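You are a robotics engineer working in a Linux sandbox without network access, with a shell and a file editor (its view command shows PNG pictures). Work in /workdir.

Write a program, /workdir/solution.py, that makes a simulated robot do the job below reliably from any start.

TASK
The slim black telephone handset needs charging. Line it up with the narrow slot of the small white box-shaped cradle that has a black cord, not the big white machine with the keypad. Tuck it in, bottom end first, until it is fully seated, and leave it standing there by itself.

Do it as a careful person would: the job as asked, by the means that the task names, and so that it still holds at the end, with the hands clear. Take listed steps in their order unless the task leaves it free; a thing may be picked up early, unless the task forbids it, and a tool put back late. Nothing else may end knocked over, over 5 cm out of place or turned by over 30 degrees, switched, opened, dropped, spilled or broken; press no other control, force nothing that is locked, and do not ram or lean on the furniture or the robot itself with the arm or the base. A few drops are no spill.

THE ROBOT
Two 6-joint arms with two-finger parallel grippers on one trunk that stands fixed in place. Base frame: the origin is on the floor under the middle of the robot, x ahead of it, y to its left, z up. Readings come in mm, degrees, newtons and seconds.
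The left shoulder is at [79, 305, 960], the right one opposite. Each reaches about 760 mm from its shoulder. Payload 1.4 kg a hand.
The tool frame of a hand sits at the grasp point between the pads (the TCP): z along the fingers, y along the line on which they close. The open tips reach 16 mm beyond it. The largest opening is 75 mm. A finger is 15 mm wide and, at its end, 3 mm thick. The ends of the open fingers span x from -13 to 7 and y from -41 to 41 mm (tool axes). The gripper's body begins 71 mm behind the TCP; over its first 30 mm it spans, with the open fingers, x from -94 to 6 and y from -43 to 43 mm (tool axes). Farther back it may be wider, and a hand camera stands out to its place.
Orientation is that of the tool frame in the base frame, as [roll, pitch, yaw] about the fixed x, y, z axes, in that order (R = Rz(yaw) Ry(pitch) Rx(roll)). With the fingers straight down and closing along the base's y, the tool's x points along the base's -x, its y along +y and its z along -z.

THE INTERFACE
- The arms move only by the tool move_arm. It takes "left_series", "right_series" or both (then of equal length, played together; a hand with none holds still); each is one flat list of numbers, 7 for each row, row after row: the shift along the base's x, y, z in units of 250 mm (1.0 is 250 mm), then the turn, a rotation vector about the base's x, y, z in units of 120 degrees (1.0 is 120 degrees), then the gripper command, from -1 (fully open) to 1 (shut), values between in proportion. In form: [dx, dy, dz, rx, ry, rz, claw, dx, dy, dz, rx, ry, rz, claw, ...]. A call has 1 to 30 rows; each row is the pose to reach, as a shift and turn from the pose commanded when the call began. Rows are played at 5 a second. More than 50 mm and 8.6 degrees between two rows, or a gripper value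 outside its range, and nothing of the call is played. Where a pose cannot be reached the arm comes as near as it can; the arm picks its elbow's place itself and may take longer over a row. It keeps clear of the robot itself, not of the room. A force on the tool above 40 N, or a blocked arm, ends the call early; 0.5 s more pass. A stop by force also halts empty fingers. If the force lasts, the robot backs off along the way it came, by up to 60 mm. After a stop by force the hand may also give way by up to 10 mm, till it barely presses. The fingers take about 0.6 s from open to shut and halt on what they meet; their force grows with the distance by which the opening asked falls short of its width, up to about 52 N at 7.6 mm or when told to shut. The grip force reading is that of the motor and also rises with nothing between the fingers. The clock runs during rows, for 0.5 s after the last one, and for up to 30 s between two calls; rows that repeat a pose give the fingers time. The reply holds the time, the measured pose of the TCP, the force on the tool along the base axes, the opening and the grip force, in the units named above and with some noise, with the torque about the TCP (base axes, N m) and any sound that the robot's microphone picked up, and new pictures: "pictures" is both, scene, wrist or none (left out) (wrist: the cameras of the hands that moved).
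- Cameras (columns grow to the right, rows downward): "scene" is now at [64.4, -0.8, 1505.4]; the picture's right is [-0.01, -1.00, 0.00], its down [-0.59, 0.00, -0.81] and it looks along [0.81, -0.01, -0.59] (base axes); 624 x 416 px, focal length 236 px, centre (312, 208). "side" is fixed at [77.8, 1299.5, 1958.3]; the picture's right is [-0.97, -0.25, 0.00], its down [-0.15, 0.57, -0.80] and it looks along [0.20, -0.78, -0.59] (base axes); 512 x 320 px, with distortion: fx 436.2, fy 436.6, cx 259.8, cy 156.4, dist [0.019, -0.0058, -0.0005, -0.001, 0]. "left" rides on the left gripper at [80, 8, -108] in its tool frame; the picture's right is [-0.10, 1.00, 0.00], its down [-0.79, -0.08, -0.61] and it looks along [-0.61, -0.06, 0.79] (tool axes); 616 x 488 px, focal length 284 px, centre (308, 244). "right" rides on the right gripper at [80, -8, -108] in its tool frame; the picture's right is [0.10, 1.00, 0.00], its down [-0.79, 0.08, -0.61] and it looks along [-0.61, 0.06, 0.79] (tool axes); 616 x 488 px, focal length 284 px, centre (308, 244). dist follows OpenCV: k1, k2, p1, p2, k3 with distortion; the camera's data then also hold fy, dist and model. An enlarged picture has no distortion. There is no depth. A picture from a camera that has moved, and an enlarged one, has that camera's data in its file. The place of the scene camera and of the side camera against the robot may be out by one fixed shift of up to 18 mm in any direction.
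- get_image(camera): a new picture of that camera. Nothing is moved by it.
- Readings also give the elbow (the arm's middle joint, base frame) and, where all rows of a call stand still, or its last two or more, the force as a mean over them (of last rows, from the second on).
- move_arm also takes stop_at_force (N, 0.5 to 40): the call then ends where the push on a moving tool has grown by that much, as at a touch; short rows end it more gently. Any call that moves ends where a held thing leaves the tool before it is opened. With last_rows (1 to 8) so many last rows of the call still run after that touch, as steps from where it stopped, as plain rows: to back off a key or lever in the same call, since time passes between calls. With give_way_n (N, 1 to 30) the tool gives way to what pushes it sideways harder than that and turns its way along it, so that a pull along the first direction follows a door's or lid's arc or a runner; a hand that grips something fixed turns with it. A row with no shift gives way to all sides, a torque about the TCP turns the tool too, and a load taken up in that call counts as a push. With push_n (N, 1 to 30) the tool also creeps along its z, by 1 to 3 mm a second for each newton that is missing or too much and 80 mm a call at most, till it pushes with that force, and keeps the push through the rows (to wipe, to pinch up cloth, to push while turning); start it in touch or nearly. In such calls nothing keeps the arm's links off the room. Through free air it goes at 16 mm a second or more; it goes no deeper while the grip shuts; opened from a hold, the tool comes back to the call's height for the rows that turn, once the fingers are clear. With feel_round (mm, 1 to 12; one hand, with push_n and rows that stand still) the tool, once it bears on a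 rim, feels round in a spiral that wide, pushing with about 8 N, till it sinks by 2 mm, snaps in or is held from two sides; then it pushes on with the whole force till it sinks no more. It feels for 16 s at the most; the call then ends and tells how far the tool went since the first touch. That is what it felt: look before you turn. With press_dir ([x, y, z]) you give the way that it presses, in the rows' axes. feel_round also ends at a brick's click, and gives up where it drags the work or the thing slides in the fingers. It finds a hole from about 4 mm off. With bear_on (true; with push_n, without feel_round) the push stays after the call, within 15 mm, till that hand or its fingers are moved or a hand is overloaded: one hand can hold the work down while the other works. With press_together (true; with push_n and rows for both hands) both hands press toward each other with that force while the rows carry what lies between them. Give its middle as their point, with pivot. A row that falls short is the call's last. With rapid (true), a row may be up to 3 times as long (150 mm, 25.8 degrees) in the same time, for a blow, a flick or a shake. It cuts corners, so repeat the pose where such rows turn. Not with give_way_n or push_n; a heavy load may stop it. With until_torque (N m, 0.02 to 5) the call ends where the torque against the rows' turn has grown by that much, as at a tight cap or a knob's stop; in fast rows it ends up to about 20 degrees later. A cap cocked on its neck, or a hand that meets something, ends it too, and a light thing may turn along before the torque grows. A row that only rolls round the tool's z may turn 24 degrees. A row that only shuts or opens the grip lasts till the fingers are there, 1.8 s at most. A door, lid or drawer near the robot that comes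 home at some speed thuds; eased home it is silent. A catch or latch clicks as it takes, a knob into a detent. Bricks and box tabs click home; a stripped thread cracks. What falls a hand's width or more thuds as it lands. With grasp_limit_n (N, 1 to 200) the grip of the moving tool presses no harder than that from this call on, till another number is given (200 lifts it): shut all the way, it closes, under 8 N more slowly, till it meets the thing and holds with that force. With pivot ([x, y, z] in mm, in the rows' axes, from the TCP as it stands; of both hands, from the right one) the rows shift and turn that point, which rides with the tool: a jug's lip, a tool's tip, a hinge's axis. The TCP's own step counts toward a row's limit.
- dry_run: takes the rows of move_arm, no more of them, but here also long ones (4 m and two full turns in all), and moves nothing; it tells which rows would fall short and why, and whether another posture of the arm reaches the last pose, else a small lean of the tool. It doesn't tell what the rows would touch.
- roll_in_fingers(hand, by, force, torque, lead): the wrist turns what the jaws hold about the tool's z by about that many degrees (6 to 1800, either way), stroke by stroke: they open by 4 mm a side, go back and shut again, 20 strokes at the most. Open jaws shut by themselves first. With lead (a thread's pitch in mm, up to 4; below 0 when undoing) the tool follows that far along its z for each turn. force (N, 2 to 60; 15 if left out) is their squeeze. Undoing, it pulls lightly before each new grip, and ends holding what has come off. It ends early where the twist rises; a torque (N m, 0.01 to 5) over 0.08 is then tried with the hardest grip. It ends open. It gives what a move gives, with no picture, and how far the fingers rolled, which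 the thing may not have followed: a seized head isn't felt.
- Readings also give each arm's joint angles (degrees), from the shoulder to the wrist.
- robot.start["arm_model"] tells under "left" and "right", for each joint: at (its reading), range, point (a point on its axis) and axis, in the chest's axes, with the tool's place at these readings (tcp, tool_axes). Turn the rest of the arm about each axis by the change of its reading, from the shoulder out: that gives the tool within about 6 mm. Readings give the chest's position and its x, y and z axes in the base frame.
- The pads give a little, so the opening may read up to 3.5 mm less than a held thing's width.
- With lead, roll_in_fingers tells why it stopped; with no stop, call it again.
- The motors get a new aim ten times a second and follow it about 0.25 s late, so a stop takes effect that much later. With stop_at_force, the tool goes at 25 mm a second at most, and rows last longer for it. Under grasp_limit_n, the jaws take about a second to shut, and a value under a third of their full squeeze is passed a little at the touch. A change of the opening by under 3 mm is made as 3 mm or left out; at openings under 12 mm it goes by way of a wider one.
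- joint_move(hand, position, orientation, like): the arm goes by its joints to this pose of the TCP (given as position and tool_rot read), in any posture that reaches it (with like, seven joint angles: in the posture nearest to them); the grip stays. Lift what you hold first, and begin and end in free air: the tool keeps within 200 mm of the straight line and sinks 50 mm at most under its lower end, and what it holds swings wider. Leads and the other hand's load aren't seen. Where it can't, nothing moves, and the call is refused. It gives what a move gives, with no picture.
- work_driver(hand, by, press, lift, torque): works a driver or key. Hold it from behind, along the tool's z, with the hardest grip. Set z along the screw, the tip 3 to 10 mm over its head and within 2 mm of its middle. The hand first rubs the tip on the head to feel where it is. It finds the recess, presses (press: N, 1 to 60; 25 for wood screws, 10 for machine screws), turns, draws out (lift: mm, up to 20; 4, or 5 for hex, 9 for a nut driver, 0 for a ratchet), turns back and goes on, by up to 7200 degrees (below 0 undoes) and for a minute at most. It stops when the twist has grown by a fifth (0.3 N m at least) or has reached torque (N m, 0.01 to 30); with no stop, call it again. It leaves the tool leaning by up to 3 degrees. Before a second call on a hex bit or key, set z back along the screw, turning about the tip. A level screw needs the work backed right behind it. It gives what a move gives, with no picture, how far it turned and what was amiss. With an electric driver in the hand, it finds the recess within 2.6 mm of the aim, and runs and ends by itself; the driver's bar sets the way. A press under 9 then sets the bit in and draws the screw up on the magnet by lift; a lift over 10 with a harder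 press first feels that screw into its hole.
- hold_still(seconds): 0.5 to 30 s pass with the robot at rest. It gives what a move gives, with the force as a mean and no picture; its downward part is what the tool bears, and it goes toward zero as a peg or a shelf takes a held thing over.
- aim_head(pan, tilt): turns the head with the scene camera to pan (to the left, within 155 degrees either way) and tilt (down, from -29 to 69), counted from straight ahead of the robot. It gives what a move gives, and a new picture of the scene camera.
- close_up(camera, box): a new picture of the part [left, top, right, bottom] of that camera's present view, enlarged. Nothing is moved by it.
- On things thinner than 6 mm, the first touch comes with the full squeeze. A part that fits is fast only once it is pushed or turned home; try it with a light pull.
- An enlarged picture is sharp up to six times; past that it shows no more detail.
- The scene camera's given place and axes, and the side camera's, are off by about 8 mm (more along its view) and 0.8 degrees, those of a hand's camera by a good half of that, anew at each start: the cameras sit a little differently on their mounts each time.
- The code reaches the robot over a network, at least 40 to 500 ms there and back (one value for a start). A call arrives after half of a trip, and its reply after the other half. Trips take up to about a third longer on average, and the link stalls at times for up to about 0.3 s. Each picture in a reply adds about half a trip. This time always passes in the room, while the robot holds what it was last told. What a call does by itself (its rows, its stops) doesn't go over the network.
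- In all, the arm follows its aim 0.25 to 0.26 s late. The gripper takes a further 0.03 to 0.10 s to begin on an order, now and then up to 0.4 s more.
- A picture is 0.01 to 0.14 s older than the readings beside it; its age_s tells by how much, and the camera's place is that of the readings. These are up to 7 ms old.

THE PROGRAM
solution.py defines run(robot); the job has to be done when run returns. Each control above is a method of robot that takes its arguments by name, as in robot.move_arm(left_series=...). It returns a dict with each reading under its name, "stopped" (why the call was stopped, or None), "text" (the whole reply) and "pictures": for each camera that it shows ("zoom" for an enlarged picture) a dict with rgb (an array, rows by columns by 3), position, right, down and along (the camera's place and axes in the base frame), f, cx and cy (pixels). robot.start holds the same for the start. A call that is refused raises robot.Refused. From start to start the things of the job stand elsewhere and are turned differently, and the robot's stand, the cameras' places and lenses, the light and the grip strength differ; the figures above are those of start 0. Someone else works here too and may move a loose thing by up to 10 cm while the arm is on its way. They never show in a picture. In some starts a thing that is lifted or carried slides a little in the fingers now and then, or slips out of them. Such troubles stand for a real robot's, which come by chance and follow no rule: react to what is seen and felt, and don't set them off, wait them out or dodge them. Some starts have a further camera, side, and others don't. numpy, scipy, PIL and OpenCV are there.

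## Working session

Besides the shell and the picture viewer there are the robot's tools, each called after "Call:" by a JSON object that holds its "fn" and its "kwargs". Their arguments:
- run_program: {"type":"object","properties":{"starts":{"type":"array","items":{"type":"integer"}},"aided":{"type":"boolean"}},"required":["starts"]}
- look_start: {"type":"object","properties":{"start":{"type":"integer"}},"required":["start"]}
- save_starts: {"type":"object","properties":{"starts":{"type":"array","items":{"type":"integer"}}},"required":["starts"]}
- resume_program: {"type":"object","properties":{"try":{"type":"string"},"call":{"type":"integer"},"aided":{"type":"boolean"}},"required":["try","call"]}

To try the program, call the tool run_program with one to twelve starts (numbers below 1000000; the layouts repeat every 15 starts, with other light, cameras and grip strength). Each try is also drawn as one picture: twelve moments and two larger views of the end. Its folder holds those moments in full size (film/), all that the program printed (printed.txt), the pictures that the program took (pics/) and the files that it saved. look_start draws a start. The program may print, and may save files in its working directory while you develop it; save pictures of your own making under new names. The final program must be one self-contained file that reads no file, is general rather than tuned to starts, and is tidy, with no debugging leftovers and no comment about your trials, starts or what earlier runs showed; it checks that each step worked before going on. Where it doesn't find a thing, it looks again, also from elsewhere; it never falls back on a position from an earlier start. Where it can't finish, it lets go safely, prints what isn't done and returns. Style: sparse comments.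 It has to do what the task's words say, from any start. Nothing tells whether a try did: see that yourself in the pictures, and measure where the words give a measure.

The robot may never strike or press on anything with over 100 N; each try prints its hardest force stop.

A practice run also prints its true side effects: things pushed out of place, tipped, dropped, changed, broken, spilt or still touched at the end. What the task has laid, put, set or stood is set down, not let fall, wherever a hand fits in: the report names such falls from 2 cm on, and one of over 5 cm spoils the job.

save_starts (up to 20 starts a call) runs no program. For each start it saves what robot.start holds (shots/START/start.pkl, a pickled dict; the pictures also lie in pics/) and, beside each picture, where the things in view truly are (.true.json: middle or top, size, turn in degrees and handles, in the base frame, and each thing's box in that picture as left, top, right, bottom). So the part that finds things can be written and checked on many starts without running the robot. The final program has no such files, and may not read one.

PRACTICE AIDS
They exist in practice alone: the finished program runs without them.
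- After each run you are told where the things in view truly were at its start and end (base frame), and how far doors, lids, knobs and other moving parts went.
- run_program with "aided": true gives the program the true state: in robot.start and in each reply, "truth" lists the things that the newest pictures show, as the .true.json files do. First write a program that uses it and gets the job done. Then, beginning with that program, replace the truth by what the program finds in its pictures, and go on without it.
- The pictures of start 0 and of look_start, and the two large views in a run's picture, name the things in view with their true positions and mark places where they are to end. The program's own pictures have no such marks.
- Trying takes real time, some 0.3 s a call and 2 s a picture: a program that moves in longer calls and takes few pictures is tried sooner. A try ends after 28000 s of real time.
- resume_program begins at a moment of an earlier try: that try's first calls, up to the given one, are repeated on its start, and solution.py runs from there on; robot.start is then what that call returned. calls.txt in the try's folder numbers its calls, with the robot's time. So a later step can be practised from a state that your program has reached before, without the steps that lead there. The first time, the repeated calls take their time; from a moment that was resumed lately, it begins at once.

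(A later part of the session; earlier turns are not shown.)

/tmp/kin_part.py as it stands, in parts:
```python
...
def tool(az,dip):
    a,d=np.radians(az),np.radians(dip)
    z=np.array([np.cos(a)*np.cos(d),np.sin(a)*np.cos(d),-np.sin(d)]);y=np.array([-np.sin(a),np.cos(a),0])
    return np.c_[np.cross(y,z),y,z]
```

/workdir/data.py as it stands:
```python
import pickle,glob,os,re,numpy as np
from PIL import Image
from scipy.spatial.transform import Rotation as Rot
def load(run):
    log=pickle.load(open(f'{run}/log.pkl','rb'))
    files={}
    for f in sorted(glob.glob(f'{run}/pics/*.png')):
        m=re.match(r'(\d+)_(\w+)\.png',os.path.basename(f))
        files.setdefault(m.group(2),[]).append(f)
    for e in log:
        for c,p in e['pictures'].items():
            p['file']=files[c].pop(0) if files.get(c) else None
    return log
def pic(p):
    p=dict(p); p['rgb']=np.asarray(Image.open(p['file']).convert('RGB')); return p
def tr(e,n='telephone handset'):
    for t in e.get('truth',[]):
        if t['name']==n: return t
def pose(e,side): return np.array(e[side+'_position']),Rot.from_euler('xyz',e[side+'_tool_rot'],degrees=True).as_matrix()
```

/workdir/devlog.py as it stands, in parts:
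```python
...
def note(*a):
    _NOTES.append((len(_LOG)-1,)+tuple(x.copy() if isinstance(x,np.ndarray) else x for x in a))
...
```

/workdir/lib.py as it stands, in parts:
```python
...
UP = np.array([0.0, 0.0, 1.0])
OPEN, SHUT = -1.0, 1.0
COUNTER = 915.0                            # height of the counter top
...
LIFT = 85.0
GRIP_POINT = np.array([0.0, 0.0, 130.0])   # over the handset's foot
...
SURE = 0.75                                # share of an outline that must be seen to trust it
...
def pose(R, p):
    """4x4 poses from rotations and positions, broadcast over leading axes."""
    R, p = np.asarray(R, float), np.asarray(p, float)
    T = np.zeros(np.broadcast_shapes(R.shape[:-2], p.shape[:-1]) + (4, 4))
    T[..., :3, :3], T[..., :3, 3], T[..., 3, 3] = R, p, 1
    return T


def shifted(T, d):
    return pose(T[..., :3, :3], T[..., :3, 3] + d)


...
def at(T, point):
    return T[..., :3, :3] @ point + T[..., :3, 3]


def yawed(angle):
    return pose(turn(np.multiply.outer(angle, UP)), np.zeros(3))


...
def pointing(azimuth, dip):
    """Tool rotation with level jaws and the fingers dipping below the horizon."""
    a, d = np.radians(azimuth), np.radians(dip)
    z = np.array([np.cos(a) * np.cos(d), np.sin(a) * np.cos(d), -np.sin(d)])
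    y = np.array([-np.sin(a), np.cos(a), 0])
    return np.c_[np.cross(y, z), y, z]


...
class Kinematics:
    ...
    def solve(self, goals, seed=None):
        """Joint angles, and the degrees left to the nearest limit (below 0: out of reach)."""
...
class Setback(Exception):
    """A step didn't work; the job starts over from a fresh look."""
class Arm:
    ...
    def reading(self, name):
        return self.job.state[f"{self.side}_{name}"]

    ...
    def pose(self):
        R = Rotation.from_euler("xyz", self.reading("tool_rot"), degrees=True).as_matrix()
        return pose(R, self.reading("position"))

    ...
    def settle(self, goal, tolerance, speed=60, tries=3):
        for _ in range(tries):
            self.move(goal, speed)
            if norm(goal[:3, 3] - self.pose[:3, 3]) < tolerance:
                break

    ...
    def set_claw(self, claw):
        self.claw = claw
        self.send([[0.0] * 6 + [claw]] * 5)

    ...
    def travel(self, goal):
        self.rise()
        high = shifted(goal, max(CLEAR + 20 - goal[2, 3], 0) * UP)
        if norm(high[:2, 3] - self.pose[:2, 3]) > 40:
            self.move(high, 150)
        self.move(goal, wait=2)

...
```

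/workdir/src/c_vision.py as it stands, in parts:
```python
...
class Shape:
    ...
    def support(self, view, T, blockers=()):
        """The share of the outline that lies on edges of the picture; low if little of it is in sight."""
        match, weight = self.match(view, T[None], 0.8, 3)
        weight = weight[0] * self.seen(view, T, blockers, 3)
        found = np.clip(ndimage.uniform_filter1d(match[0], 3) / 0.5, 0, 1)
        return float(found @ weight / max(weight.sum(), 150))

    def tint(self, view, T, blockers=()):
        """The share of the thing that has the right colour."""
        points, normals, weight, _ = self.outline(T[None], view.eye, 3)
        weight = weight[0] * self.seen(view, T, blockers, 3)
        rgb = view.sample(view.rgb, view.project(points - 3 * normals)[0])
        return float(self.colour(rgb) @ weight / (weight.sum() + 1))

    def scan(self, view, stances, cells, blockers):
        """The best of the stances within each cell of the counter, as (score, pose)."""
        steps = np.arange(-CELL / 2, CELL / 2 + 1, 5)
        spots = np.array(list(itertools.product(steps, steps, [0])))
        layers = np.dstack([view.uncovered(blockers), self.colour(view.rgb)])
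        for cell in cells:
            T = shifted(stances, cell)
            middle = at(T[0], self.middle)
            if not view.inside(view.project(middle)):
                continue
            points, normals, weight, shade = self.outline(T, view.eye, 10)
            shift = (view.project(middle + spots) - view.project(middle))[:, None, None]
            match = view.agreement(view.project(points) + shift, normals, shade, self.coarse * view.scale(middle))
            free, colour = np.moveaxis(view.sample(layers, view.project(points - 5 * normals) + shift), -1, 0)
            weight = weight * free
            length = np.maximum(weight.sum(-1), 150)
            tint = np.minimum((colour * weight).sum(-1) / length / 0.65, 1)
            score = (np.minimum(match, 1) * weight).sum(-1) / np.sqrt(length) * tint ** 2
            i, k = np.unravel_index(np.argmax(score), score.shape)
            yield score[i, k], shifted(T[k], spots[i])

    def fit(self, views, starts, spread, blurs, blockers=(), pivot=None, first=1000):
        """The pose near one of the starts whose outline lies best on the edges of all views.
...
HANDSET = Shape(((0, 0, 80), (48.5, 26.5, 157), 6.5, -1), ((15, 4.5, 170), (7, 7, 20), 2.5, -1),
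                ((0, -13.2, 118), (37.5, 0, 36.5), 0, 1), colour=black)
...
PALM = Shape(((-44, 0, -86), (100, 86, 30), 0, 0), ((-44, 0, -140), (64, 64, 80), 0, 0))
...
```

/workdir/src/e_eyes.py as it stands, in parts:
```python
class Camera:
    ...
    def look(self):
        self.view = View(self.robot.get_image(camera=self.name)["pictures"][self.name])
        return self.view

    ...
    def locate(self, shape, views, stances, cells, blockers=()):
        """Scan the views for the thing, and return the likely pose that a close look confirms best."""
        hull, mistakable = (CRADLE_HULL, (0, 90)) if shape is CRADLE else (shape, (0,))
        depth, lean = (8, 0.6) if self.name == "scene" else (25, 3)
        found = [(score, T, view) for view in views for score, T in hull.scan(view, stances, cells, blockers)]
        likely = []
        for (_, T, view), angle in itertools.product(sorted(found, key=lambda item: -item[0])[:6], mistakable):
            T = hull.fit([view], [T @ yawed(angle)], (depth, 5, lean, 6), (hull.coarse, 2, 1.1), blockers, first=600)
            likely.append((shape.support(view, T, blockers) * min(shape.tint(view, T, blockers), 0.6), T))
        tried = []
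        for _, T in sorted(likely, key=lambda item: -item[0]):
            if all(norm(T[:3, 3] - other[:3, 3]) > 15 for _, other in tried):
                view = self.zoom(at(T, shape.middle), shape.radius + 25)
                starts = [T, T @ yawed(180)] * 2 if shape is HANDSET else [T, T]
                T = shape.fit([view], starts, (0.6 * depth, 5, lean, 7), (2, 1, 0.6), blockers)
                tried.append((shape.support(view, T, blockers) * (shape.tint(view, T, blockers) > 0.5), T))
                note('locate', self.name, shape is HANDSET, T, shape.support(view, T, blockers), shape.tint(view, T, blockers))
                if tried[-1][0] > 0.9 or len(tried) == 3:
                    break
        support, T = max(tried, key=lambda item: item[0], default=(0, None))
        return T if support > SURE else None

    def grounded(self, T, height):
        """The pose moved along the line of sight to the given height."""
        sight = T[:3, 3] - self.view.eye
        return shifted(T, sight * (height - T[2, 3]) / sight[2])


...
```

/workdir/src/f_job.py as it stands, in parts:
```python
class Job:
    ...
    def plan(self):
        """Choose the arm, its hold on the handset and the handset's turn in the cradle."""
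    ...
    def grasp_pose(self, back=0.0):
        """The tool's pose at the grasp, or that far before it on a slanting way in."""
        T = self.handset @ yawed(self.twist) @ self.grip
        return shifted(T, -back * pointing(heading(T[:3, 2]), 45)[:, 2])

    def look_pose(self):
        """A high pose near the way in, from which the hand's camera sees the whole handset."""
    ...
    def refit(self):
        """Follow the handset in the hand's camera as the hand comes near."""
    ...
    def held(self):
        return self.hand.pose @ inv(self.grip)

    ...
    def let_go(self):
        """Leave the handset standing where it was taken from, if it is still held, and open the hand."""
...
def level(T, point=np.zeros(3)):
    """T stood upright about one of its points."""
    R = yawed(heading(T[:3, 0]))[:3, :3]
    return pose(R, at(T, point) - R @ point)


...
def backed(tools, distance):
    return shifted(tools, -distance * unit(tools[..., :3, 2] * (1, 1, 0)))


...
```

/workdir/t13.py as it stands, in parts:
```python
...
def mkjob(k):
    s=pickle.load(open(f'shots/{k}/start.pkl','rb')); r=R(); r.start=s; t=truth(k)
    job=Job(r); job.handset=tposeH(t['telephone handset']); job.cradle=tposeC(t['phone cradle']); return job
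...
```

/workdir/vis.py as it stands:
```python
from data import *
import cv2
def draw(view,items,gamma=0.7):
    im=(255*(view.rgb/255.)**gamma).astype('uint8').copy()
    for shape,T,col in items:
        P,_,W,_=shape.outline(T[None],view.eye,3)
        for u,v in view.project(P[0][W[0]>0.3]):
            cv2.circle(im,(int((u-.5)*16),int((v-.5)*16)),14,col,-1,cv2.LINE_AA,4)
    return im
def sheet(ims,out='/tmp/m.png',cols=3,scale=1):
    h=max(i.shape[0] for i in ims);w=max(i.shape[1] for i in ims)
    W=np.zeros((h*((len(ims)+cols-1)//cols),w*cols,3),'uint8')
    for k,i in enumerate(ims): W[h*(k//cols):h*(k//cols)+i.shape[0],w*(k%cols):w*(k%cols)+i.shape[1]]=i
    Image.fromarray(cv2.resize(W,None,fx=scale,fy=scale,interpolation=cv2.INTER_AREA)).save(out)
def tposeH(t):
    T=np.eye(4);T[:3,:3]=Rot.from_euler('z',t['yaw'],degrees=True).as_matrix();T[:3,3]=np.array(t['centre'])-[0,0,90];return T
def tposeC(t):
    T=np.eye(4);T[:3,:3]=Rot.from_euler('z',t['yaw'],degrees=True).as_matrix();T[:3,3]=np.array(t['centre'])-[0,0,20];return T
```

```bash
cd /workdir && cat src/f_job.py; cat build.sh; cat rep.py
```

```text
class Job:
    def __init__(self, robot):
        self.robot, self.state = robot, dict(robot.start)
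        self.arms = {side: Arm(self, side) for side in ("left", "right")}
        self.cameras = {name: Camera(robot, name) for name in ("scene", "left", "right")}
        self.head = self.cameras["scene"]
        self.handset = self.cradle = None
        self.hand = self.helper = self.grip = None
        self.stations = []

    def hands(self):
        return [(HAND, arm.pose, 15) for arm in self.arms.values()]

    def survey(self):
        """Find the handset and the cradle on the counter."""
        for arm in self.arms.values():
            arm.park()
        self.head.view = View(self.robot.aim_head(pan=-3, tilt=44)["pictures"]["scene"])
        views = [self.head.zoom(np.array([590, y, 980.0]), 215) for y in (-130, 190)]
        cells = cells_about((600, 30), 420, [-8])
        cells = cells[abs(cells[:, 0] - 600) <= 240]
        handset = self.head.locate(HANDSET, views, STANDING, cells, self.hands())
        if handset is None:
            raise Setback("the handset isn't in sight")
        cradle = self.head.locate(CRADLE, views, CRADLE_TURNS, cells, self.hands() + [(HANDSET, handset, 2)])
        if cradle is None:
            raise Setback("the cradle isn't in sight")
        self.handset, self.cradle = (level(self.head.grounded(T, COUNTER)) for T in (handset, cradle))
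        note('survey', self.handset, self.cradle)

    def plan(self):
        """Choose the arm, its hold on the handset and the handset's turn in the cradle."""
        options = [(side, dip, twist, end) for side in (0, 180, 90, 270) for dip in range(0, 41, 5)
                   for twist in ((0, -12, 12, -24, 24) if side % 180 == 0 else (0,)) for end in (0, 180)]
        side, dip, twist, end = np.array(options, float).T
        grips = np.array([pose(pointing(a, d), GRIP_POINT) for a, d in zip(side, dip)])
        picks = self.handset @ yawed(twist) @ grips
        places = shifted(self.cradle, FLOOR * UP) @ yawed(end) @ grips
        best = None
        for arm in self.arms.values():
            room = np.minimum(workroom(arm, picks, 30, LIFT), workroom(arm, places, -10, LIFT - FLOOR))
            merit = dip + 0.7 * np.minimum(room, 25) - 1.2 * abs(twist) - 25 * (side % 180 > 0) - 8 * (arm.sign > 0)
            merit += 10 * (arm is self.hand)
            i = np.argmax(np.where(room > 1, merit, -np.inf))
            if room[i] > 1 and (best is None or merit[i] > best[0]):
                best = merit[i], arm, grips[i], twist[i], end[i], room[i], dip[i]
        if best is None:
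            raise Setback("no arm can take the handset to the cradle")
        _, self.hand, self.grip, self.twist, self.end, _, _ = best
        self.helper, = (arm for arm in self.arms.values() if arm is not self.hand)
        note('plan', self.hand.side, best[3:])

    def grasp_pose(self, back=0.0):
        """The tool's pose at the grasp, or that far before it on a slanting way in."""
        T = self.handset @ yawed(self.twist) @ self.grip
        return shifted(T, -back * pointing(heading(T[:3, 2]), 45)[:, 2])

    def look_pose(self):
        """A high pose near the way in, from which the hand's camera sees the whole handset."""
        options = np.array(list(itertools.product(range(-60, 61, 10), ((50, 100), (45, 130), (40, 170), (35, 230)))), object)
        azimuth = heading(self.grasp_pose()[:3, 2])
        tools = np.array([backed(pose(pointing(azimuth + swing, dip), at(self.handset, 225 * UP)), back)
                          for swing, (dip, back) in options])
        cost = np.array([abs(swing) + back / 8 for swing, (_, back) in options])
        return tools[np.argmax(10 * np.minimum(self.hand.room(tools), 6) - cost)]

    def approach(self):
        """Bring the hand's camera before the handset, and tell by it where the hand will meet both things."""
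        self.plan()
        self.hand.travel(self.look_pose())
        camera = self.cameras[self.hand.side]
        stances = turned_like(self.handset, (-8, 0, 8, 172, 180, 188))
        seen = camera.locate(HANDSET, [camera.look()], stances, cells_about(self.handset[:3, 3], 60),
                             [(PALM, self.hand.pose, 2)])
        if seen is None:
            raise Setback("the handset isn't where it was")
        shift = at(seen, GRIP_POINT) - at(self.handset, GRIP_POINT)
        if norm(shift[:2]) > 60:
            raise Setback("the handset has been moved")
        self.handset = shifted(self.handset, shift)

    def refit(self):
        """Follow the handset in the hand's camera as the hand comes near."""
        view, palm = self.cameras[self.hand.side].look(), [(PALM, self.hand.pose, 2)]
        T = HANDSET.fit([view], [self.handset] * 2, (4, 7, 3, 2), (3, 1.5, 0.8), palm, GRIP_POINT, 2000)
        note('refit', T, HANDSET.support(view, T, palm), HANDSET.tint(view, T, palm))
        if HANDSET.support(view, T, palm) < SURE or HANDSET.tint(view, T, palm) < 0.5:
            raise Setback("the handset isn't where it was")
        self.handset = shifted(self.handset, at(T, GRIP_POINT) - at(self.handset, GRIP_POINT))

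    def pick_up(self):
        self.approach()
        hand = self.hand
        for back in (70, 0, 0, 0):
            hand.settle(self.grasp_pose(back), 4, tries=3)
            self.refit()
            miss = (inv(hand.pose) @ self.grasp_pose())[:3, 3]
            if (abs(miss) < (8, 4, 8)).all():
                break
        hand.set_claw(SHUT)
        width = 28 if abs(self.grip[1, 1]) > 0.5 else 50
        if abs(hand.reading("grip_width") - width + 1) > 5:
            raise Setback("the fingers didn't get a proper hold")
        self.handset = level(self.held(), GRIP_POINT)
        self.cradle[2, 3] = self.handset[2, 3]
        hand.settle(shifted(backed(hand.pose, 15), LIFT * UP), 10, tries=2)

    def held(self):
        return self.hand.pose @ inv(self.grip)

    def over_slot(self, height):
        """The tool's pose with the handset upright and its foot that high over the cradle's base."""
        return shifted(self.cradle, height * UP) @ yawed(self.end) @ self.grip

    def choose_stations(self):
        """Two poses from which the free hand's camera sees the slot, clear of the working arm."""
        arm, target = self.helper, at(self.cradle, RIM * UP)
        options = np.array(list(itertools.product(range(90, 166, 5), (21, 25, 30), (420, 490, 560),
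                                                  (-32, -16, 0, 16, 32))), float)
        side, rise, distance, swing = options.T
        sights = np.array([pointing(arm.sign * a, -b)[:, 2] for a, b in zip(side, rise)])
        R = np.array([pointing(a, b) for a, b in zip(arm.sign * side + 180 + swing, rise + 15)])
        tools = pose(R, target + distance[:, None] * sights - R @ LENS)
        room = arm.room(tools)
        top = self.over_slot(LIFT)
        working = self.hand.skeleton(np.array([top, self.over_slot(FLOOR), backed(top, 70)])).reshape(-1, 3)
        usable = (room > 2) & (tools[:, 2, 3] > CLEAR)
        for i in np.flatnonzero(usable):
            usable[i] = (gap(working, target, at(tools[i], LENS)).min() > 45
                         and norm(arm.skeleton(tools[i, None])[0, :, None] - working, axis=-1).min() > 200)
        if not usable.any():
            raise Setback("the free hand can't get a view of the cradle")
        ease = np.where(usable, 0.4 * np.minimum(room, 20) - 0.02 * distance - 0.1 * abs(swing), -np.inf)
        first = np.argmax(ease - 0.8 * side)
        apart = abs(side - side[first])
        second = np.argmax(ease + np.minimum(apart, 45))
        self.stations = [Station(tools[first]), Station(tools[second])]
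        note('stations', options[first], options[second], room[first], room[second], apart[second])

    def go_to_station(self):
        self.helper.rise()
        self.helper.move(self.stations[0].tool, 130, wait=2)
        self.cameras[self.helper.side].look()

    def handset_now(self):
        return self.held() if self.hand.holding else self.handset

    def find_cradle(self):
        camera = self.cameras[self.helper.side]
        views, cells = [camera.zoom(at(self.cradle, RIM * UP), 210)], cells_about(self.cradle[:3, 3], 120)
        for stances in (turned_like(self.cradle, (-7, 0, 7)), CRADLE_TURNS):
            T = camera.locate(CRADLE, views, stances, cells, [(HAND, self.hand.pose, 0)])
            if T is not None:
                self.stations[0].cradle = alike(T, self.cradle)
                return
        raise Setback("the cradle isn't where it was")

    def cradle_view(self):
        """A close view from the present station, with its camera placed in the cradle's own frame."""
        camera, station = self.cameras[self.helper.side], self.stations[0]
        for search in (station.cradle is None, True):
            if search:
                self.find_cradle()
            T = station.cradle
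            frame = T @ inv(self.cradle)
            blockers = [(HAND, frame @ self.hand.pose, 5), (HANDSET, frame @ self.handset_now(), 4)]
            view = camera.zoom(at(T, 75 * UP), 110)
            T = CRADLE.fit([view], [T, T], (6, 3, 1.5, 2), (1.6, 0.8, 0.5), blockers, first=500)
            note('cradle_view', camera.name, T, CRADLE.support(view, T, blockers))
            if CRADLE.support(view, T, blockers) > (SURE if search else 0.88):
                station.cradle, view.T = T, inv(T) @ view.T
                return view
        raise Setback("the cradle can't be made out")

    def sight_roughly(self):
        """Tell from one wide view where the cradle is against the handset in the hand."""
        self.find_cradle()
        view, cradle = self.cameras[self.helper.side].view, self.stations[0].cradle
        starts = [self.held(), cradle @ inv(self.cradle) @ self.held()] * 2
        blockers = [(PALM, self.helper.pose, 2), (CRADLE_HULL, cradle, 0)]
        handset = HANDSET.fit([view], starts, (15, 15, 4, 4), (5, 2.5, 1.2), blockers, first=3000)
        note('rough', cradle, handset, HANDSET.support(view, handset, blockers))
        offset = inv(cradle) @ handset
        if abs(rotvec(cradle[:3, :3] @ self.cradle[:3, :3].T)[2]) > 10:
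            self.cradle = level(cradle)
        self.cradle[:3, 3] += at(self.held(), GRIP_POINT) - at(self.cradle @ offset, GRIP_POINT)

    def measure(self):
        """The handset's pose in the cradle's frame, from two sides."""
        frame = inv(self.cradle)
        guess = frame @ self.handset_now()
        blockers = [(CRADLE_HULL, np.eye(4), 0) if guess[2, 3] < RIM - 5 else (CRADLE, np.eye(4), 0),
                    (HAND, frame @ self.hand.pose, 3)]
        views = [self.cradle_view()]
        self.stations.reverse()
        self.go_to_station()
        views.append(self.cradle_view())
        T = HANDSET.fit(views, [guess, guess @ yawed(180)] * 2, (5, 5, 3, 3), (2.5, 1.2, 0.6), blockers, first=1500)
        support = [HANDSET.support(view, T, blockers) for view in views]
        note('measure', T, guess, support)
        if max(support) < SURE:
            raise Setback("the handset can't be made out over the cradle")
        return alike(T, guess)

    def track(self):
        """Measure, and correct the hold and the cradle's place so that they agree with it."""
        T = self.measure()
        tool = self.hand.pose
        self.cradle[:3, 3] += tool[:3, 3] - at(self.cradle @ T, GRIP_POINT)
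        self.grip = inv(self.cradle @ T) @ tool
        return T @ yawed(self.end)

    def carry(self):
        for _ in range(3):
            self.helper.park()
            self.hand.settle(self.over_slot(LIFT), 8, 80, tries=2)
            self.choose_stations()
            self.go_to_station()
            self.sight_roughly()
            if norm((self.over_slot(LIFT) - self.hand.pose)[:2, 3]) < 45:
                return
        raise Setback("the handset didn't get over the cradle")

    def line_up(self):
        for _ in range(6):
            self.hand.settle(self.over_slot(RIM + 22), 3, 40, tries=2)
            T = self.track()
            turned = rotvec(T[:3, :3])
            if norm(T[:2, 3]) < 5 and norm(turned[:2]) < 2.5 and abs(turned[2]) < 4:
                return

    def seat(self):
        for _ in range(5):
            self.line_up()
            self.hand.lower(self.over_slot(FLOOR - 12))
            T = self.track()
            if T[2, 3] < FLOOR + 4 and tilt(T) < 3.5:
                return
            self.hand.move(shifted(self.hand.pose, (RIM + 30 - T[2, 3]) * UP), 40)
        raise Setback("the handset doesn't go into the slot")

    def release(self):
        self.handset = self.held()
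        self.hand.set_claw(OPEN)
        self.withdraw()

    def withdraw(self):
        self.hand.move(shifted(backed(self.hand.pose, 55), 45 * UP), 50)
        self.hand.move(shifted(backed(self.hand.pose, 30), 70 * UP))

    def seated(self):
        T = self.measure()
        return abs(T[2, 3] - FLOOR) < 5 and norm(T[:2, 3]) < 10 and tilt(T) < 6

    def let_go(self):
        """Leave the handset standing where it was taken from, if it is still held, and open the hand."""
        if self.hand is None:
            return
        if self.hand.holding:
            self.helper.park()
            home = self.handset @ self.grip
            self.hand.move(shifted(self.hand.pose, max(home[2, 3] + LIFT - self.hand.pose[2, 3], 0) * UP), 50)
            self.hand.settle(shifted(home, LIFT * UP), 10, 80)
            self.hand.lower(shifted(home, -40 * UP))
        if self.hand.claw == SHUT:
            self.hand.set_claw(OPEN)
        if self.hand.pose[2, 3] < CLEAR - 15 and self.hand.raised:
            self.withdraw()


def level(T, point=np.zeros(3)):
    """T stood upright about one of its points."""
    R = yawed(heading(T[:3, 0]))[:3, :3]
    return pose(R, at(T, point) - R @ point)


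def alike(T, other):
    """T or T turned half round its own axis, whichever is nearer to the other."""
    return T if T[:3, 0] @ other[:3, 0] > 0 else T @ yawed(180)


def backed(tools, distance):
    return shifted(tools, -distance * unit(tools[..., :3, 2] * (1, 1, 0)))


def workroom(arm, tools, back, lift):
    """The least room in the joints at the poses, a little beyond them and lifted from them."""
    return arm.room(np.array([backed(tools, -12), backed(tools, 25), shifted(backed(tools, back), lift * UP)])).min(0)


def run(robot):
    job = Job(robot)
    for _ in range(4):
        try:
            job.survey()
            job.pick_up()
            job.carry()
            job.seat()
            job.release()
            if job.seated():
                for arm in job.arms.values():
                    arm.park()
                print("The handset stands in its cradle.")
                return
        except Setback as setback:
            print(f"Setback: {setback}.")
            note('setback', str(setback))
            job.let_go()
    print("Not done: the handset isn't seated in its cradle.")
#!/bin/sh
cd /workdir
cat src/*.py > lib.py; echo 'def note(*a): pass' >> lib.py
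if [ "$1" = final ]; then cat src/*.py | grep -v "^ *note(" > solution.py; else cat src/*.py devlog.py > solution.py; fi
python3 -m py_compile solution.py && wc -l solution.py
import sys
from vis import *
from lib import *
import lib
from data import pose as dpose
np.set_printoptions(suppress=True,precision=1,linewidth=200)
def fmt(x):
    if isinstance(x,np.ndarray) and x.shape==(4,4):
        R=x[:3,:3]; y=heading(R[:,0]); w=rotvec(R@yawed(-y)[:3,:3])
        return '<%.1f %.1f %.1f y%.0f t%.1f,%.1f>'%(*x[:3,3],y,w[0],w[1])
    if isinstance(x,(float,np.floating)): return '%.2f'%x
    if isinstance(x,(list,tuple)): return '['+' '.join(fmt(v) for v in x)+']'
    return str(x)
def truth(L,i):
    h=c=None
    for e in L[i::-1]:
        h=h or tr(e); c=c or tr(e,'phone cradle')
        if h and c: return h,c
    return h,c
def report(run,moves=False,a=0,b=9999,skip=()):
    skip=skip if moves else ('move',)
    L=load(run); N=pickle.load(open(run+'/notes.pkl','rb'))
    for i,e in enumerate(L):
        if not a<=i<=b: continue
        if moves and e['call']=='move_arm':
            k=[k for k in e['kw'] if 'series' in k][0]; side=k.split('_')[0]; r=np.reshape(e['kw'][k],(-1,7))
            print(f"  {i} t{e['clock']:.0f} {side[0]} d{r[-1,:3]*250} w{r[-1,3:6]*120} n{len(r)} -> {np.array(e[side+'_position'])} g{e[side+'_grip_width']} {e['stopped'] or ''}")
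        for n in N:
            if n[0]==i and n[1] not in skip:
                h,c=truth(L,i); s=''
                if h and n[1] in('survey','refit'): s=f" TRUE H{h['centre']} y{h['yaw']}"+(f" C{c['centre']} y{c['yaw']}" if n[1]=='survey' else '')
                if h and n[1]=='measure':
                    rel=at(inv(tposeC(c)),np.array(h['centre'])); s=f" TRUE t{h['tilt']} y{h['yaw']-c['yaw']} err{at(n[2],[0,0,90])-rel}"
                print(i,' '.join(fmt(x) for x in n[1:]),s)
    print('end clock',[e['clock'] for e in L if 'clock' in e][-1])
def pics(run,idx,cols=4,scale=.75):
    L=load(run); ims=[]
    for i in idx:
        for p in L[i]['pictures'].values():
            im=(255*(pic(p)['rgb']/255.)**.7).astype('uint8').copy(); cv2.putText(im,str(i),(5,25),0,.9,(255,255,0),2); ims.append(im)
    sheet(ims,cols=cols,scale=scale)
def overlay(run,idx,cols=4,scale=1,crop=None):
    L=load(run); N=pickle.load(open(run+'/notes.pkl','rb')); ims=[]
    for i in idx:
        p=list(L[i]['pictures'].values())[0]; v=View(pic(p)); items=[]
        for n in N:
            if n[0]==i:
                if n[1]=='refit': items.append((HANDSET,n[2]))
                if n[1]=='locate': items.append((HANDSET if n[3] else CRADLE,n[4]))
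                if n[1]=='cradle_view': items.append((CRADLE,n[3]))
        im=(255*(v.rgb/255.)**.65).astype('uint8').copy()
        for S,T in items:
            P,_,W,_=S.outline(T[None],v.eye,3)
            for u,w in v.project(P[0][S.seen(v,T,(),3)&(W[0]>.3)]): cv2.circle(im,(int((u-.5)*16),int((w-.5)*16)),14,(0,255,0),-1,cv2.LINE_AA,4)
        if crop: im=im[crop[1]:crop[3],crop[0]:crop[2]].copy()
        cv2.putText(im,str(i),(5,25),0,.9,(255,255,0),2); ims.append(im)
    sheet(ims,cols=cols,scale=scale)
if __name__=='__main__':
    A=sys.argv; report(A[1],len(A)>2 and A[2]=='m',*map(int,A[3:5]))
```

```bash
cd /workdir && cat t13.py | head -30; cat > t19.py <<'E'
from t13 import *
job=mkjob(0)
k=job.arms['right'].kinematics
print(k.low,k.high); print(k.points.round(),k.axes.round(2),k.zero,k.tool.round(2))
# lying picks: level jaws, azimuth relative to radial, max/min dip
for r in (350,400,450,500,550,600,650,700):
    row=[]
    for rel in (0,20,40,60,80,100,120):
        dips=np.arange(20,121,5)
        T=np.array([pose(pointing(20+rel,d),(79+r*np.cos(np.radians(20)),-305+r*np.sin(np.radians(20)),930)) for d in dips])
        ok=k.solve(T)[1]>0
        row.append('%3d-%3d'%(dips[ok].min(),dips[ok].max()) if ok.any() else '   -   ')
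    print(r,' | '.join(row))
E
python3 t19.py
```

```text
from vis import *
import lib,time,json
from lib import *
class R: pass
def truth(k):
    t={}
    for f in glob.glob(f'shots/{k}/**/*.true.json',recursive=True):
        j=json.load(open(f)); j=j if isinstance(j,list) else j.get('things',j)
        for x in j: t[x['name']]=x
    return t
def mkjob(k):
    s=pickle.load(open(f'shots/{k}/start.pkl','rb')); r=R(); r.start=s; t=truth(k)
    job=Job(r); job.handset=tposeH(t['telephone handset']); job.cradle=tposeC(t['phone cradle']); return job
if __name__=='__main__':
  for k in (1,3,5,8,11):
    self=mkjob(k); self.plan()
    arm, target = self.helper, at(self.cradle, RIM * UP)
    sides=range(60,171,10); rises=(18,24,30,38,46,54)
    options = np.array(list(itertools.product(sides, rises, (330,380,440,500,560),(-36,-18,0,18,36), (14, 22))), float)
    side, rise, distance, swing, nod = options.T
    sights = np.array([pointing(arm.sign * a, -b)[:, 2] for a, b in zip(side, rise)])
    Rm = np.array([pointing(a, b) for a, b in zip(arm.sign * side + 180 + swing, rise + nod)])
    tools = pose(Rm, target + distance[:, None] * sights - Rm @ LENS)
    room = arm.room(tools); top = self.over_slot(LIFT)
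    working = self.hand.skeleton(np.array([top, self.over_slot(FLOOR), backed(top, 70)])).reshape(-1, 3)
    ok=(room>6)&(tools[:,2,3]>1120)
    cl=np.zeros(len(ok)); 
    for i in np.flatnonzero(ok): cl[i]=norm(arm.skeleton(tools[i, None])[0, :, None] - working, axis=-1).min()*(gap(working, target, at(tools[i], LENS)).min()>45 or -1)
    print('layout',k,self.hand.side,'   sides',list(sides))
    for r in rises:
[-145.  -85.   22.  -85.    7. -115.] [170. 115. 170.  85. 173. 115.]
[[  60. -300.  919.]
 [  80. -300.  960.]
 [ 198. -300. 1196.]
 [ 440. -301. 1127.]
 [ 481. -302. 1053.]
 [ 441. -301. 1018.]] [[ 0.    0.    1.  ]
 [ 0.    1.    0.  ]
 [ 0.    1.    0.  ]
 [ 0.    1.    0.  ]
 [-1.    0.   -0.01]
 [ 0.01  0.   -1.  ]] [-0.23 26.51 93.25 59.64 89.86 -0.22] [[-1.000e+00  0.000e+00  1.000e-02  3.988e+02]
 [ 0.000e+00  1.000e+00  0.000e+00 -3.011e+02]
 [-1.000e-02  0.000e+00 -1.000e+00  8.861e+02]
 [ 0.000e+00  0.000e+00  0.000e+00  1.000e+00]]
350  20- 95 |  20- 95 |  20-100 |  20-110 |  30-120 |  55-120 |  95-120
400  20- 90 |  20- 90 |  20- 90 |  20- 95 |  30-115 |  65-120 |  95-120
450  20- 80 |  20- 80 |  20- 80 |  20- 80 |  35- 85 |  85-120 |  95-120
500  20- 70 |  20- 70 |  20- 70 |  20- 65 |    -    |    -    | 100-120
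550  20- 60 |  20- 60 |  20- 55 |  20- 40 |    -    |    -    | 120-120
600  20- 50 |  20- 45 |  20- 40 |  20- 20 |    -    |    -    |    -   
650  20- 35 |  20- 35 |  20- 25 |    -    |    -    |    -    |    -   
700  20- 25 |  20- 20 |    -    |    -    |    -    |    -    |    -   
```

```bash
cd /workdir && python3 - <<'E'
import re
s=open('src/f_job.py').read()
a=s.index('    def look_pose(self):'); b=s.index('    def held(self):')
s=s[:a]+'''    def refit(self, surveyed):
        """Tell by the hand's own camera where the hand will meet the handset."""
        view, palm = self.cameras[self.hand.side].look(), [(PALM, self.hand.pose, 2)]
        guesses = [self.handset] + [shifted(surveyed, z * UP) for z in (-15, 0, 15)]
        T = HANDSET.fit([view], [T @ yawed(angle) for T in guesses for angle in (0, 180)], (12, 12, 3, 5),
                        (3, 1.5, 0.8), palm, GRIP_POINT, 3000)
        note('refit', T, HANDSET.support(view, T, palm), HANDSET.tint(view, T, palm))
        if HANDSET.trust(view, T, palm) < SURE:
            raise Setback("the handset isn't where it was")
        self.handset = shifted(self.handset, at(T, GRIP_POINT) - at(self.handset, GRIP_POINT))

    def pick_up(self):
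        self.plan()
        hand, surveyed = self.hand, self.handset
        hand.travel(self.grasp_pose(140))
        self.refit(surveyed)
        for back in (70, 15, 0, 0):
            hand.settle(self.grasp_pose(back), 4, tries=3)
            self.refit(surveyed)
            miss = (inv(hand.pose) @ self.grasp_pose())[:3, 3]
            if (abs(miss) < (8, 4, 8)).all():
                break
        hand.set_claw(SHUT)
        width = 28 if abs(self.grip[1, 1]) > 0.5 else 50
        if abs(hand.reading("grip_width") - width + 1) > 5:
            raise Setback("the fingers didn't get a proper hold")
        self.handset = level(self.held(), GRIP_POINT)
        self.cradle[2, 3] = self.handset[2, 3]
        hand.settle(shifted(backed(hand.pose, 15), LIFT * UP), 10, tries=2)

'''+s[b:]
s=s.replace('''        self.handset, self.cradle = (level(self.head.grounded(T, COUNTER)) for T in (handset, cradle))
''','''        handset = self.head.grounded(handset, cradle[2, 3])
        self.handset, self.cradle = (level(shifted(T, (COUNTER - T[2, 3]) * UP)) for T in (handset, cradle))
''')
s=s.replace('''            job.let_go()
    print(''','''            try:
                job.let_go()
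            except Setback as setback:
                print(f"Setback: {setback}.")
    print(''')
open('src/f_job.py','w').write(s)
s=open('src/c_vision.py').read()
s=s.replace('''    def scan(self''','''    def trust(self, view, T, blockers=()):
        return self.support(view, T, blockers) * min(self.tint(view, T, blockers) / 0.35, 1)

    def scan(self''')
open('src/c_vision.py','w').write(s)
s=open('src/e_eyes.py').read()
s=s.replace("tried.append((shape.support(view, T, blockers) * (shape.tint(view, T, blockers) > 0.5), T))","tried.append((shape.trust(view, T, blockers), T))")
open('src/e_eyes.py','w').write(s)
E
./build.sh; python3 rep.py runs/010_start41 | head -40; python3 rep.py runs/010_start47 | head -60; cat devlog.py
```

```text
871 solution.py
4 locate scene True <591.2 152.0 895.9 y143 t-0.7,0.6> 0.87 1.00 
5 locate scene True <614.3 159.6 902.0 y86 t-0.3,0.6> 0.60 0.68 
6 locate scene True <706.3 402.9 906.5 y80 t1.5,1.0> 0.42 0.73 
7 locate scene False <549.5 -110.6 898.7 y-0 t0.3,0.2> 0.93 0.95 
7 survey <574.0 146.9 915.0 y143 t0.0,0.0> <536.0 -107.7 915.0 y-0 t0.0,0.0>  TRUE H[593.0, 154.0, 1005.0] y135.0 C[550.0, -110.0, 935.0] y0.0
7 plan left [0.00 180.00 28.70 5.00] 
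12 locate left True <592.7 145.9 907.7 y150 t3.7,8.1> 0.98 0.99 
14 refit <587.5 160.6 924.0 y149 t4.2,5.0> 0.98 0.99  TRUE H[593.0, 154.0, 1005.0] y135.0
16 refit <591.0 157.7 922.4 y142 t0.5,0.8> 0.97 1.00  TRUE H[593.0, 154.0, 1005.0] y135.0
18 refit <590.4 160.4 921.7 y141 t0.6,0.9> 0.98 1.00  TRUE H[593.0, 154.0, 1005.0] y135.0
22 stations [120.  30. 420. -32.] [150.  25. 490. -32.] 7.44 17.62 30.00 
28 locate right False <539.0 -104.1 912.7 y1 t1.3,1.2> 0.97 0.95 
28 rough <539.0 -104.1 912.7 y1 t1.3,1.2> <527.8 -80.1 996.2 y177 t10.3,-2.7> 0.80 
30 cradle_view right <538.4 -105.0 913.3 y1 t1.4,1.2> 0.95 
34 locate right False <537.6 -97.0 900.9 y1 t0.5,1.6> 0.97 0.94 
35 cradle_view right <536.9 -97.5 901.3 y1 t0.5,1.7> 0.97 
35 measure <-2.8 -4.0 71.3 y-179 t1.3,-1.1> <-2.1 -0.7 63.7 y-180 t-0.0,0.1> [1.00 1.00]  TRUE t2 y-180.0 err[-0.6 -0.1  0.3]
38 cradle_view right <537.3 -97.5 901.4 y1 t0.6,1.6> 0.97 
41 cradle_view right <537.6 -102.4 913.7 y1 t1.3,1.2> 0.98 
41 measure <6.8 -5.2 48.9 y-180 t-1.5,-2.2> <2.9 -4.9 52.8 y180 t-1.6,-0.9> [1.00 1.00]  TRUE t3 y-179.0 err[-0.7  0.1 -0.2]
44 cradle_view right <537.5 -102.3 913.5 y1 t1.4,1.2> 0.96 
47 cradle_view right <536.7 -97.4 901.0 y1 t0.5,1.7> 0.96 
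47 measure <-1.8 2.9 61.5 y-179 t0.8,-0.1> <-1.8 2.5 59.7 y180 t0.8,0.3> [1.00 1.00]  TRUE t1 y-180.0 err[-0.9 -0.4 -0.5]
58 cradle_view right <538.0 -97.5 900.5 y1 t0.3,1.8> 1.00 
61 cradle_view right <538.7 -103.4 913.6 y1 t1.0,1.2> 0.99 
61 measure <3.7 0.4 23.5 y180 t-0.4,-1.7> <1.5 -0.3 18.1 y-180 t-0.3,-0.6> [0.99 0.79]  TRUE t2 y180.0 err[ 0.   0.  10.5]
64 cradle_view right <538.7 -103.3 913.5 y1 t1.3,1.2> 0.95 
67 cradle_view right <538.2 -98.4 900.8 y1 t0.5,1.7> 0.97 
67 measure <0.5 -1.0 53.1 y-179 t-0.1,-0.2> <1.0 0.0 63.6 y180 t0.1,-0.2> [1.00 0.99]  TRUE t0 y-180.0 err[-0.8  0.1 -0.9]
77 cradle_view right <538.5 -98.4 900.7 y1 t0.4,1.8> 1.00 
80 cradle_view right <539.2 -105.4 913.7 y1 t1.2,1.3> 0.99 
80 measure <2.5 -0.5 11.8 y180 t-0.6,-1.0> <-0.2 -2.9 11.2 y180 t-0.6,-0.5> [0.97 0.78]  TRUE t1 y180.0 err[ 0.   0.5 -0.2]
84 cradle_view right <539.1 -105.5 913.8 y1 t1.0,1.3> 0.99 
87 cradle_view right <537.5 -97.3 901.0 y1 t0.3,1.8> 0.99 
87 measure <2.5 -0.6 12.3 y180 t0.1,-0.3> <2.5 -0.5 11.8 y180 t-0.6,-1.0> [0.93 0.93]  TRUE t0 y180.0 err[0.  0.3 0.3]
end clock 151.3
4 locate scene True <613.8 122.3 913.8 y-22 t0.5,0.8> 0.97 0.66 
5 locate scene False <543.2 -54.1 911.7 y-1 t0.8,-0.5> 0.98 0.95 
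5 survey <612.7 122.1 915.0 y-22 t0.0,0.0> <540.4 -53.9 915.0 y-1 t0.0,0.0>  TRUE H[621.0, 118.0, 1005.0] y-22.0 C[550.0, -60.0, 935.0] y0.0
5 plan left [0.00 0.00 28.37 15.00] 
10 locate left True <634.4 99.5 933.7 y-22 t-2.1,-2.7> 0.97 0.94 
12 refit <631.9 91.5 937.8 y-21 t-2.7,-3.0> 1.00 0.99  TRUE H[621.0, 118.0, 1005.0] y-22.0
14 refit <623.6 96.9 936.5 y-18 t-2.0,-1.8> 1.00 1.00  TRUE H[621.0, 118.0, 1005.0] y-22.0
19 stations [115.  21. 490. -32.] [155.  21. 490. -16.] 11.45 19.56 40.00 
25 locate right False <554.4 -73.5 912.1 y0 t-1.4,-2.1> 0.97 0.99 
25 rough <554.4 -73.5 912.1 y0 t-1.4,-2.1> <534.6 -51.1 999.3 y-1 t1.7,-3.1> 0.83 
27 cradle_view right <554.2 -74.2 912.5 y0 t-1.5,-2.2> 0.98 
31 locate right False <552.1 -52.7 931.8 y0 t1.3,-1.6> 0.96 0.96 
32 cradle_view right <551.8 -52.8 932.1 y0 t1.4,-1.6> 0.96 
32 measure <2.6 4.5 60.3 y179 t4.3,-1.7> <0.5 -2.8 61.0 y-0 t-0.2,-0.3> [1.00 0.99]  TRUE t5 y-1.0 err[-0.1 -0.3  0. ]
35 cradle_view right <552.1 -52.8 931.9 y0 t1.3,-1.6> 0.96 
38 cradle_view right <553.8 -74.3 912.6 y0 t-1.5,-2.1> 0.97 
38 measure <-0.5 -0.1 66.2 y-180 t-0.1,-0.1> <-1.0 -1.4 66.7 y-0 t-0.3,-0.1> [0.99 1.00]  TRUE t0 y1.0 err[ 0.2  0.  -0.8]
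50 cradle_view right <553.6 -74.5 912.8 y0 t-1.5,-2.1> 0.97 
53 cradle_view right <551.8 -52.6 931.9 y0 t1.2,-1.4> 0.99 
53 measure <3.0 -2.6 17.0 y180 t-1.1,-0.9> <2.3 -2.8 12.9 y0 t-1.0,-0.9> [0.90 0.99]  TRUE t1 y0.0 err[0.6 0.1 4. ]
56 cradle_view right <551.9 -52.5 931.9 y0 t1.3,-1.6> 0.96 
59 cradle_view right <554.0 -74.0 912.3 y0 t-1.4,-2.2> 0.95 
59 measure <2.0 -0.6 59.4 y-179 t-0.2,-0.5> <1.2 -1.8 63.1 y0 t-0.3,-0.3> [0.98 1.00]  TRUE t1 y1.0 err[ 0.3  0.7 -0.6]
69 cradle_view right <553.7 -74.4 912.6 y0 t-1.4,-2.1> 0.98 
72 cradle_view right <552.0 -52.8 932.0 y0 t1.1,-1.4> 0.99 
72 measure <0.1 -3.1 18.2 y180 t-0.6,-0.6> <1.3 -1.6 11.2 y-0 t-0.7,-0.5> [0.89 0.98]  TRUE t1 y0.0 err[ 0.2 -0.2  6.2]
76 cradle_view right <552.1 -52.7 932.0 y-0 t1.2,-1.5> 0.95 
79 cradle_view right <553.8 -74.1 912.4 y0 t-1.4,-2.1> 0.97 
79 measure <-3.1 -0.2 61.3 y180 t-0.2,0.1> <-2.3 1.5 68.5 y-0 t0.1,0.1> [0.96 1.00]  TRUE t0 y0.0 err[ 0.1  0.1 -0.7]
90 cradle_view right <553.8 -74.2 912.5 y0 t-1.4,-2.1> 0.98 
93 cradle_view right <551.9 -52.9 932.1 y0 t1.2,-1.4> 0.99 
93 measure <2.1 -0.6 15.9 y-180 t-0.8,-0.4> <2.1 -0.5 10.5 y0 t-0.6,-0.6> [0.88 0.98]  TRUE t1 y1.0 err[-0.5 -0.3  3.9]
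97 cradle_view right <551.8 -53.0 932.2 y0 t1.2,-1.4> 0.99 
100 cradle_view right <553.4 -75.0 912.6 y0 t-1.4,-2.1> 0.98 
100 measure <2.5 -0.4 13.0 y1 t0.0,-0.0> <2.1 -0.6 15.9 y0 t-0.8,-0.4> [0.96 0.98]  TRUE t0 y1.0 err[0.5 0.6 1. ]
end clock 149.4

import pickle as _pk, traceback as _tb, time as _tm
_LOG=[]; _NOTES=[]
def note(*a):
    _NOTES.append((len(_LOG)-1,)+tuple(x.copy() if isinstance(x,np.ndarray) else x for x in a))
class _Spy:
    def __init__(s,robot):
        s._r=robot; s.Refused=robot.Refused; s.start=robot.start; s._note('start',{},robot.start)
    def _note(s,name,kw,r):
        e={k:v for k,v in r.items() if k!='pictures'}
        e['call']=name; e['kw']=kw
        e['pictures']={c:{k:v for k,v in p.items() if k!='rgb'} for c,p in r.get('pictures',{}).items()}
        _LOG.append(e)
    def __getattr__(s,name):
        f=getattr(s._r,name)
        def g(**kw):
            r=f(**kw); s._note(name,kw,r); return r
        return g
_run=run
def run(robot):
    del _LOG[:],_NOTES[:]
    spy=_Spy(robot)
    try: _run(spy)
    finally:
        _pk.dump(_LOG,open('log.pkl','wb')); _pk.dump(_NOTES,open('notes.pkl','wb'))
```

```bash
cd /workdir && sed -i 's/view = camera.zoom(at(T, 75 \* UP), 110)/view = camera.zoom(at(T, 102 * UP), 122)/' src/f_job.py && ./build.sh
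```

```text
871 solution.py
```

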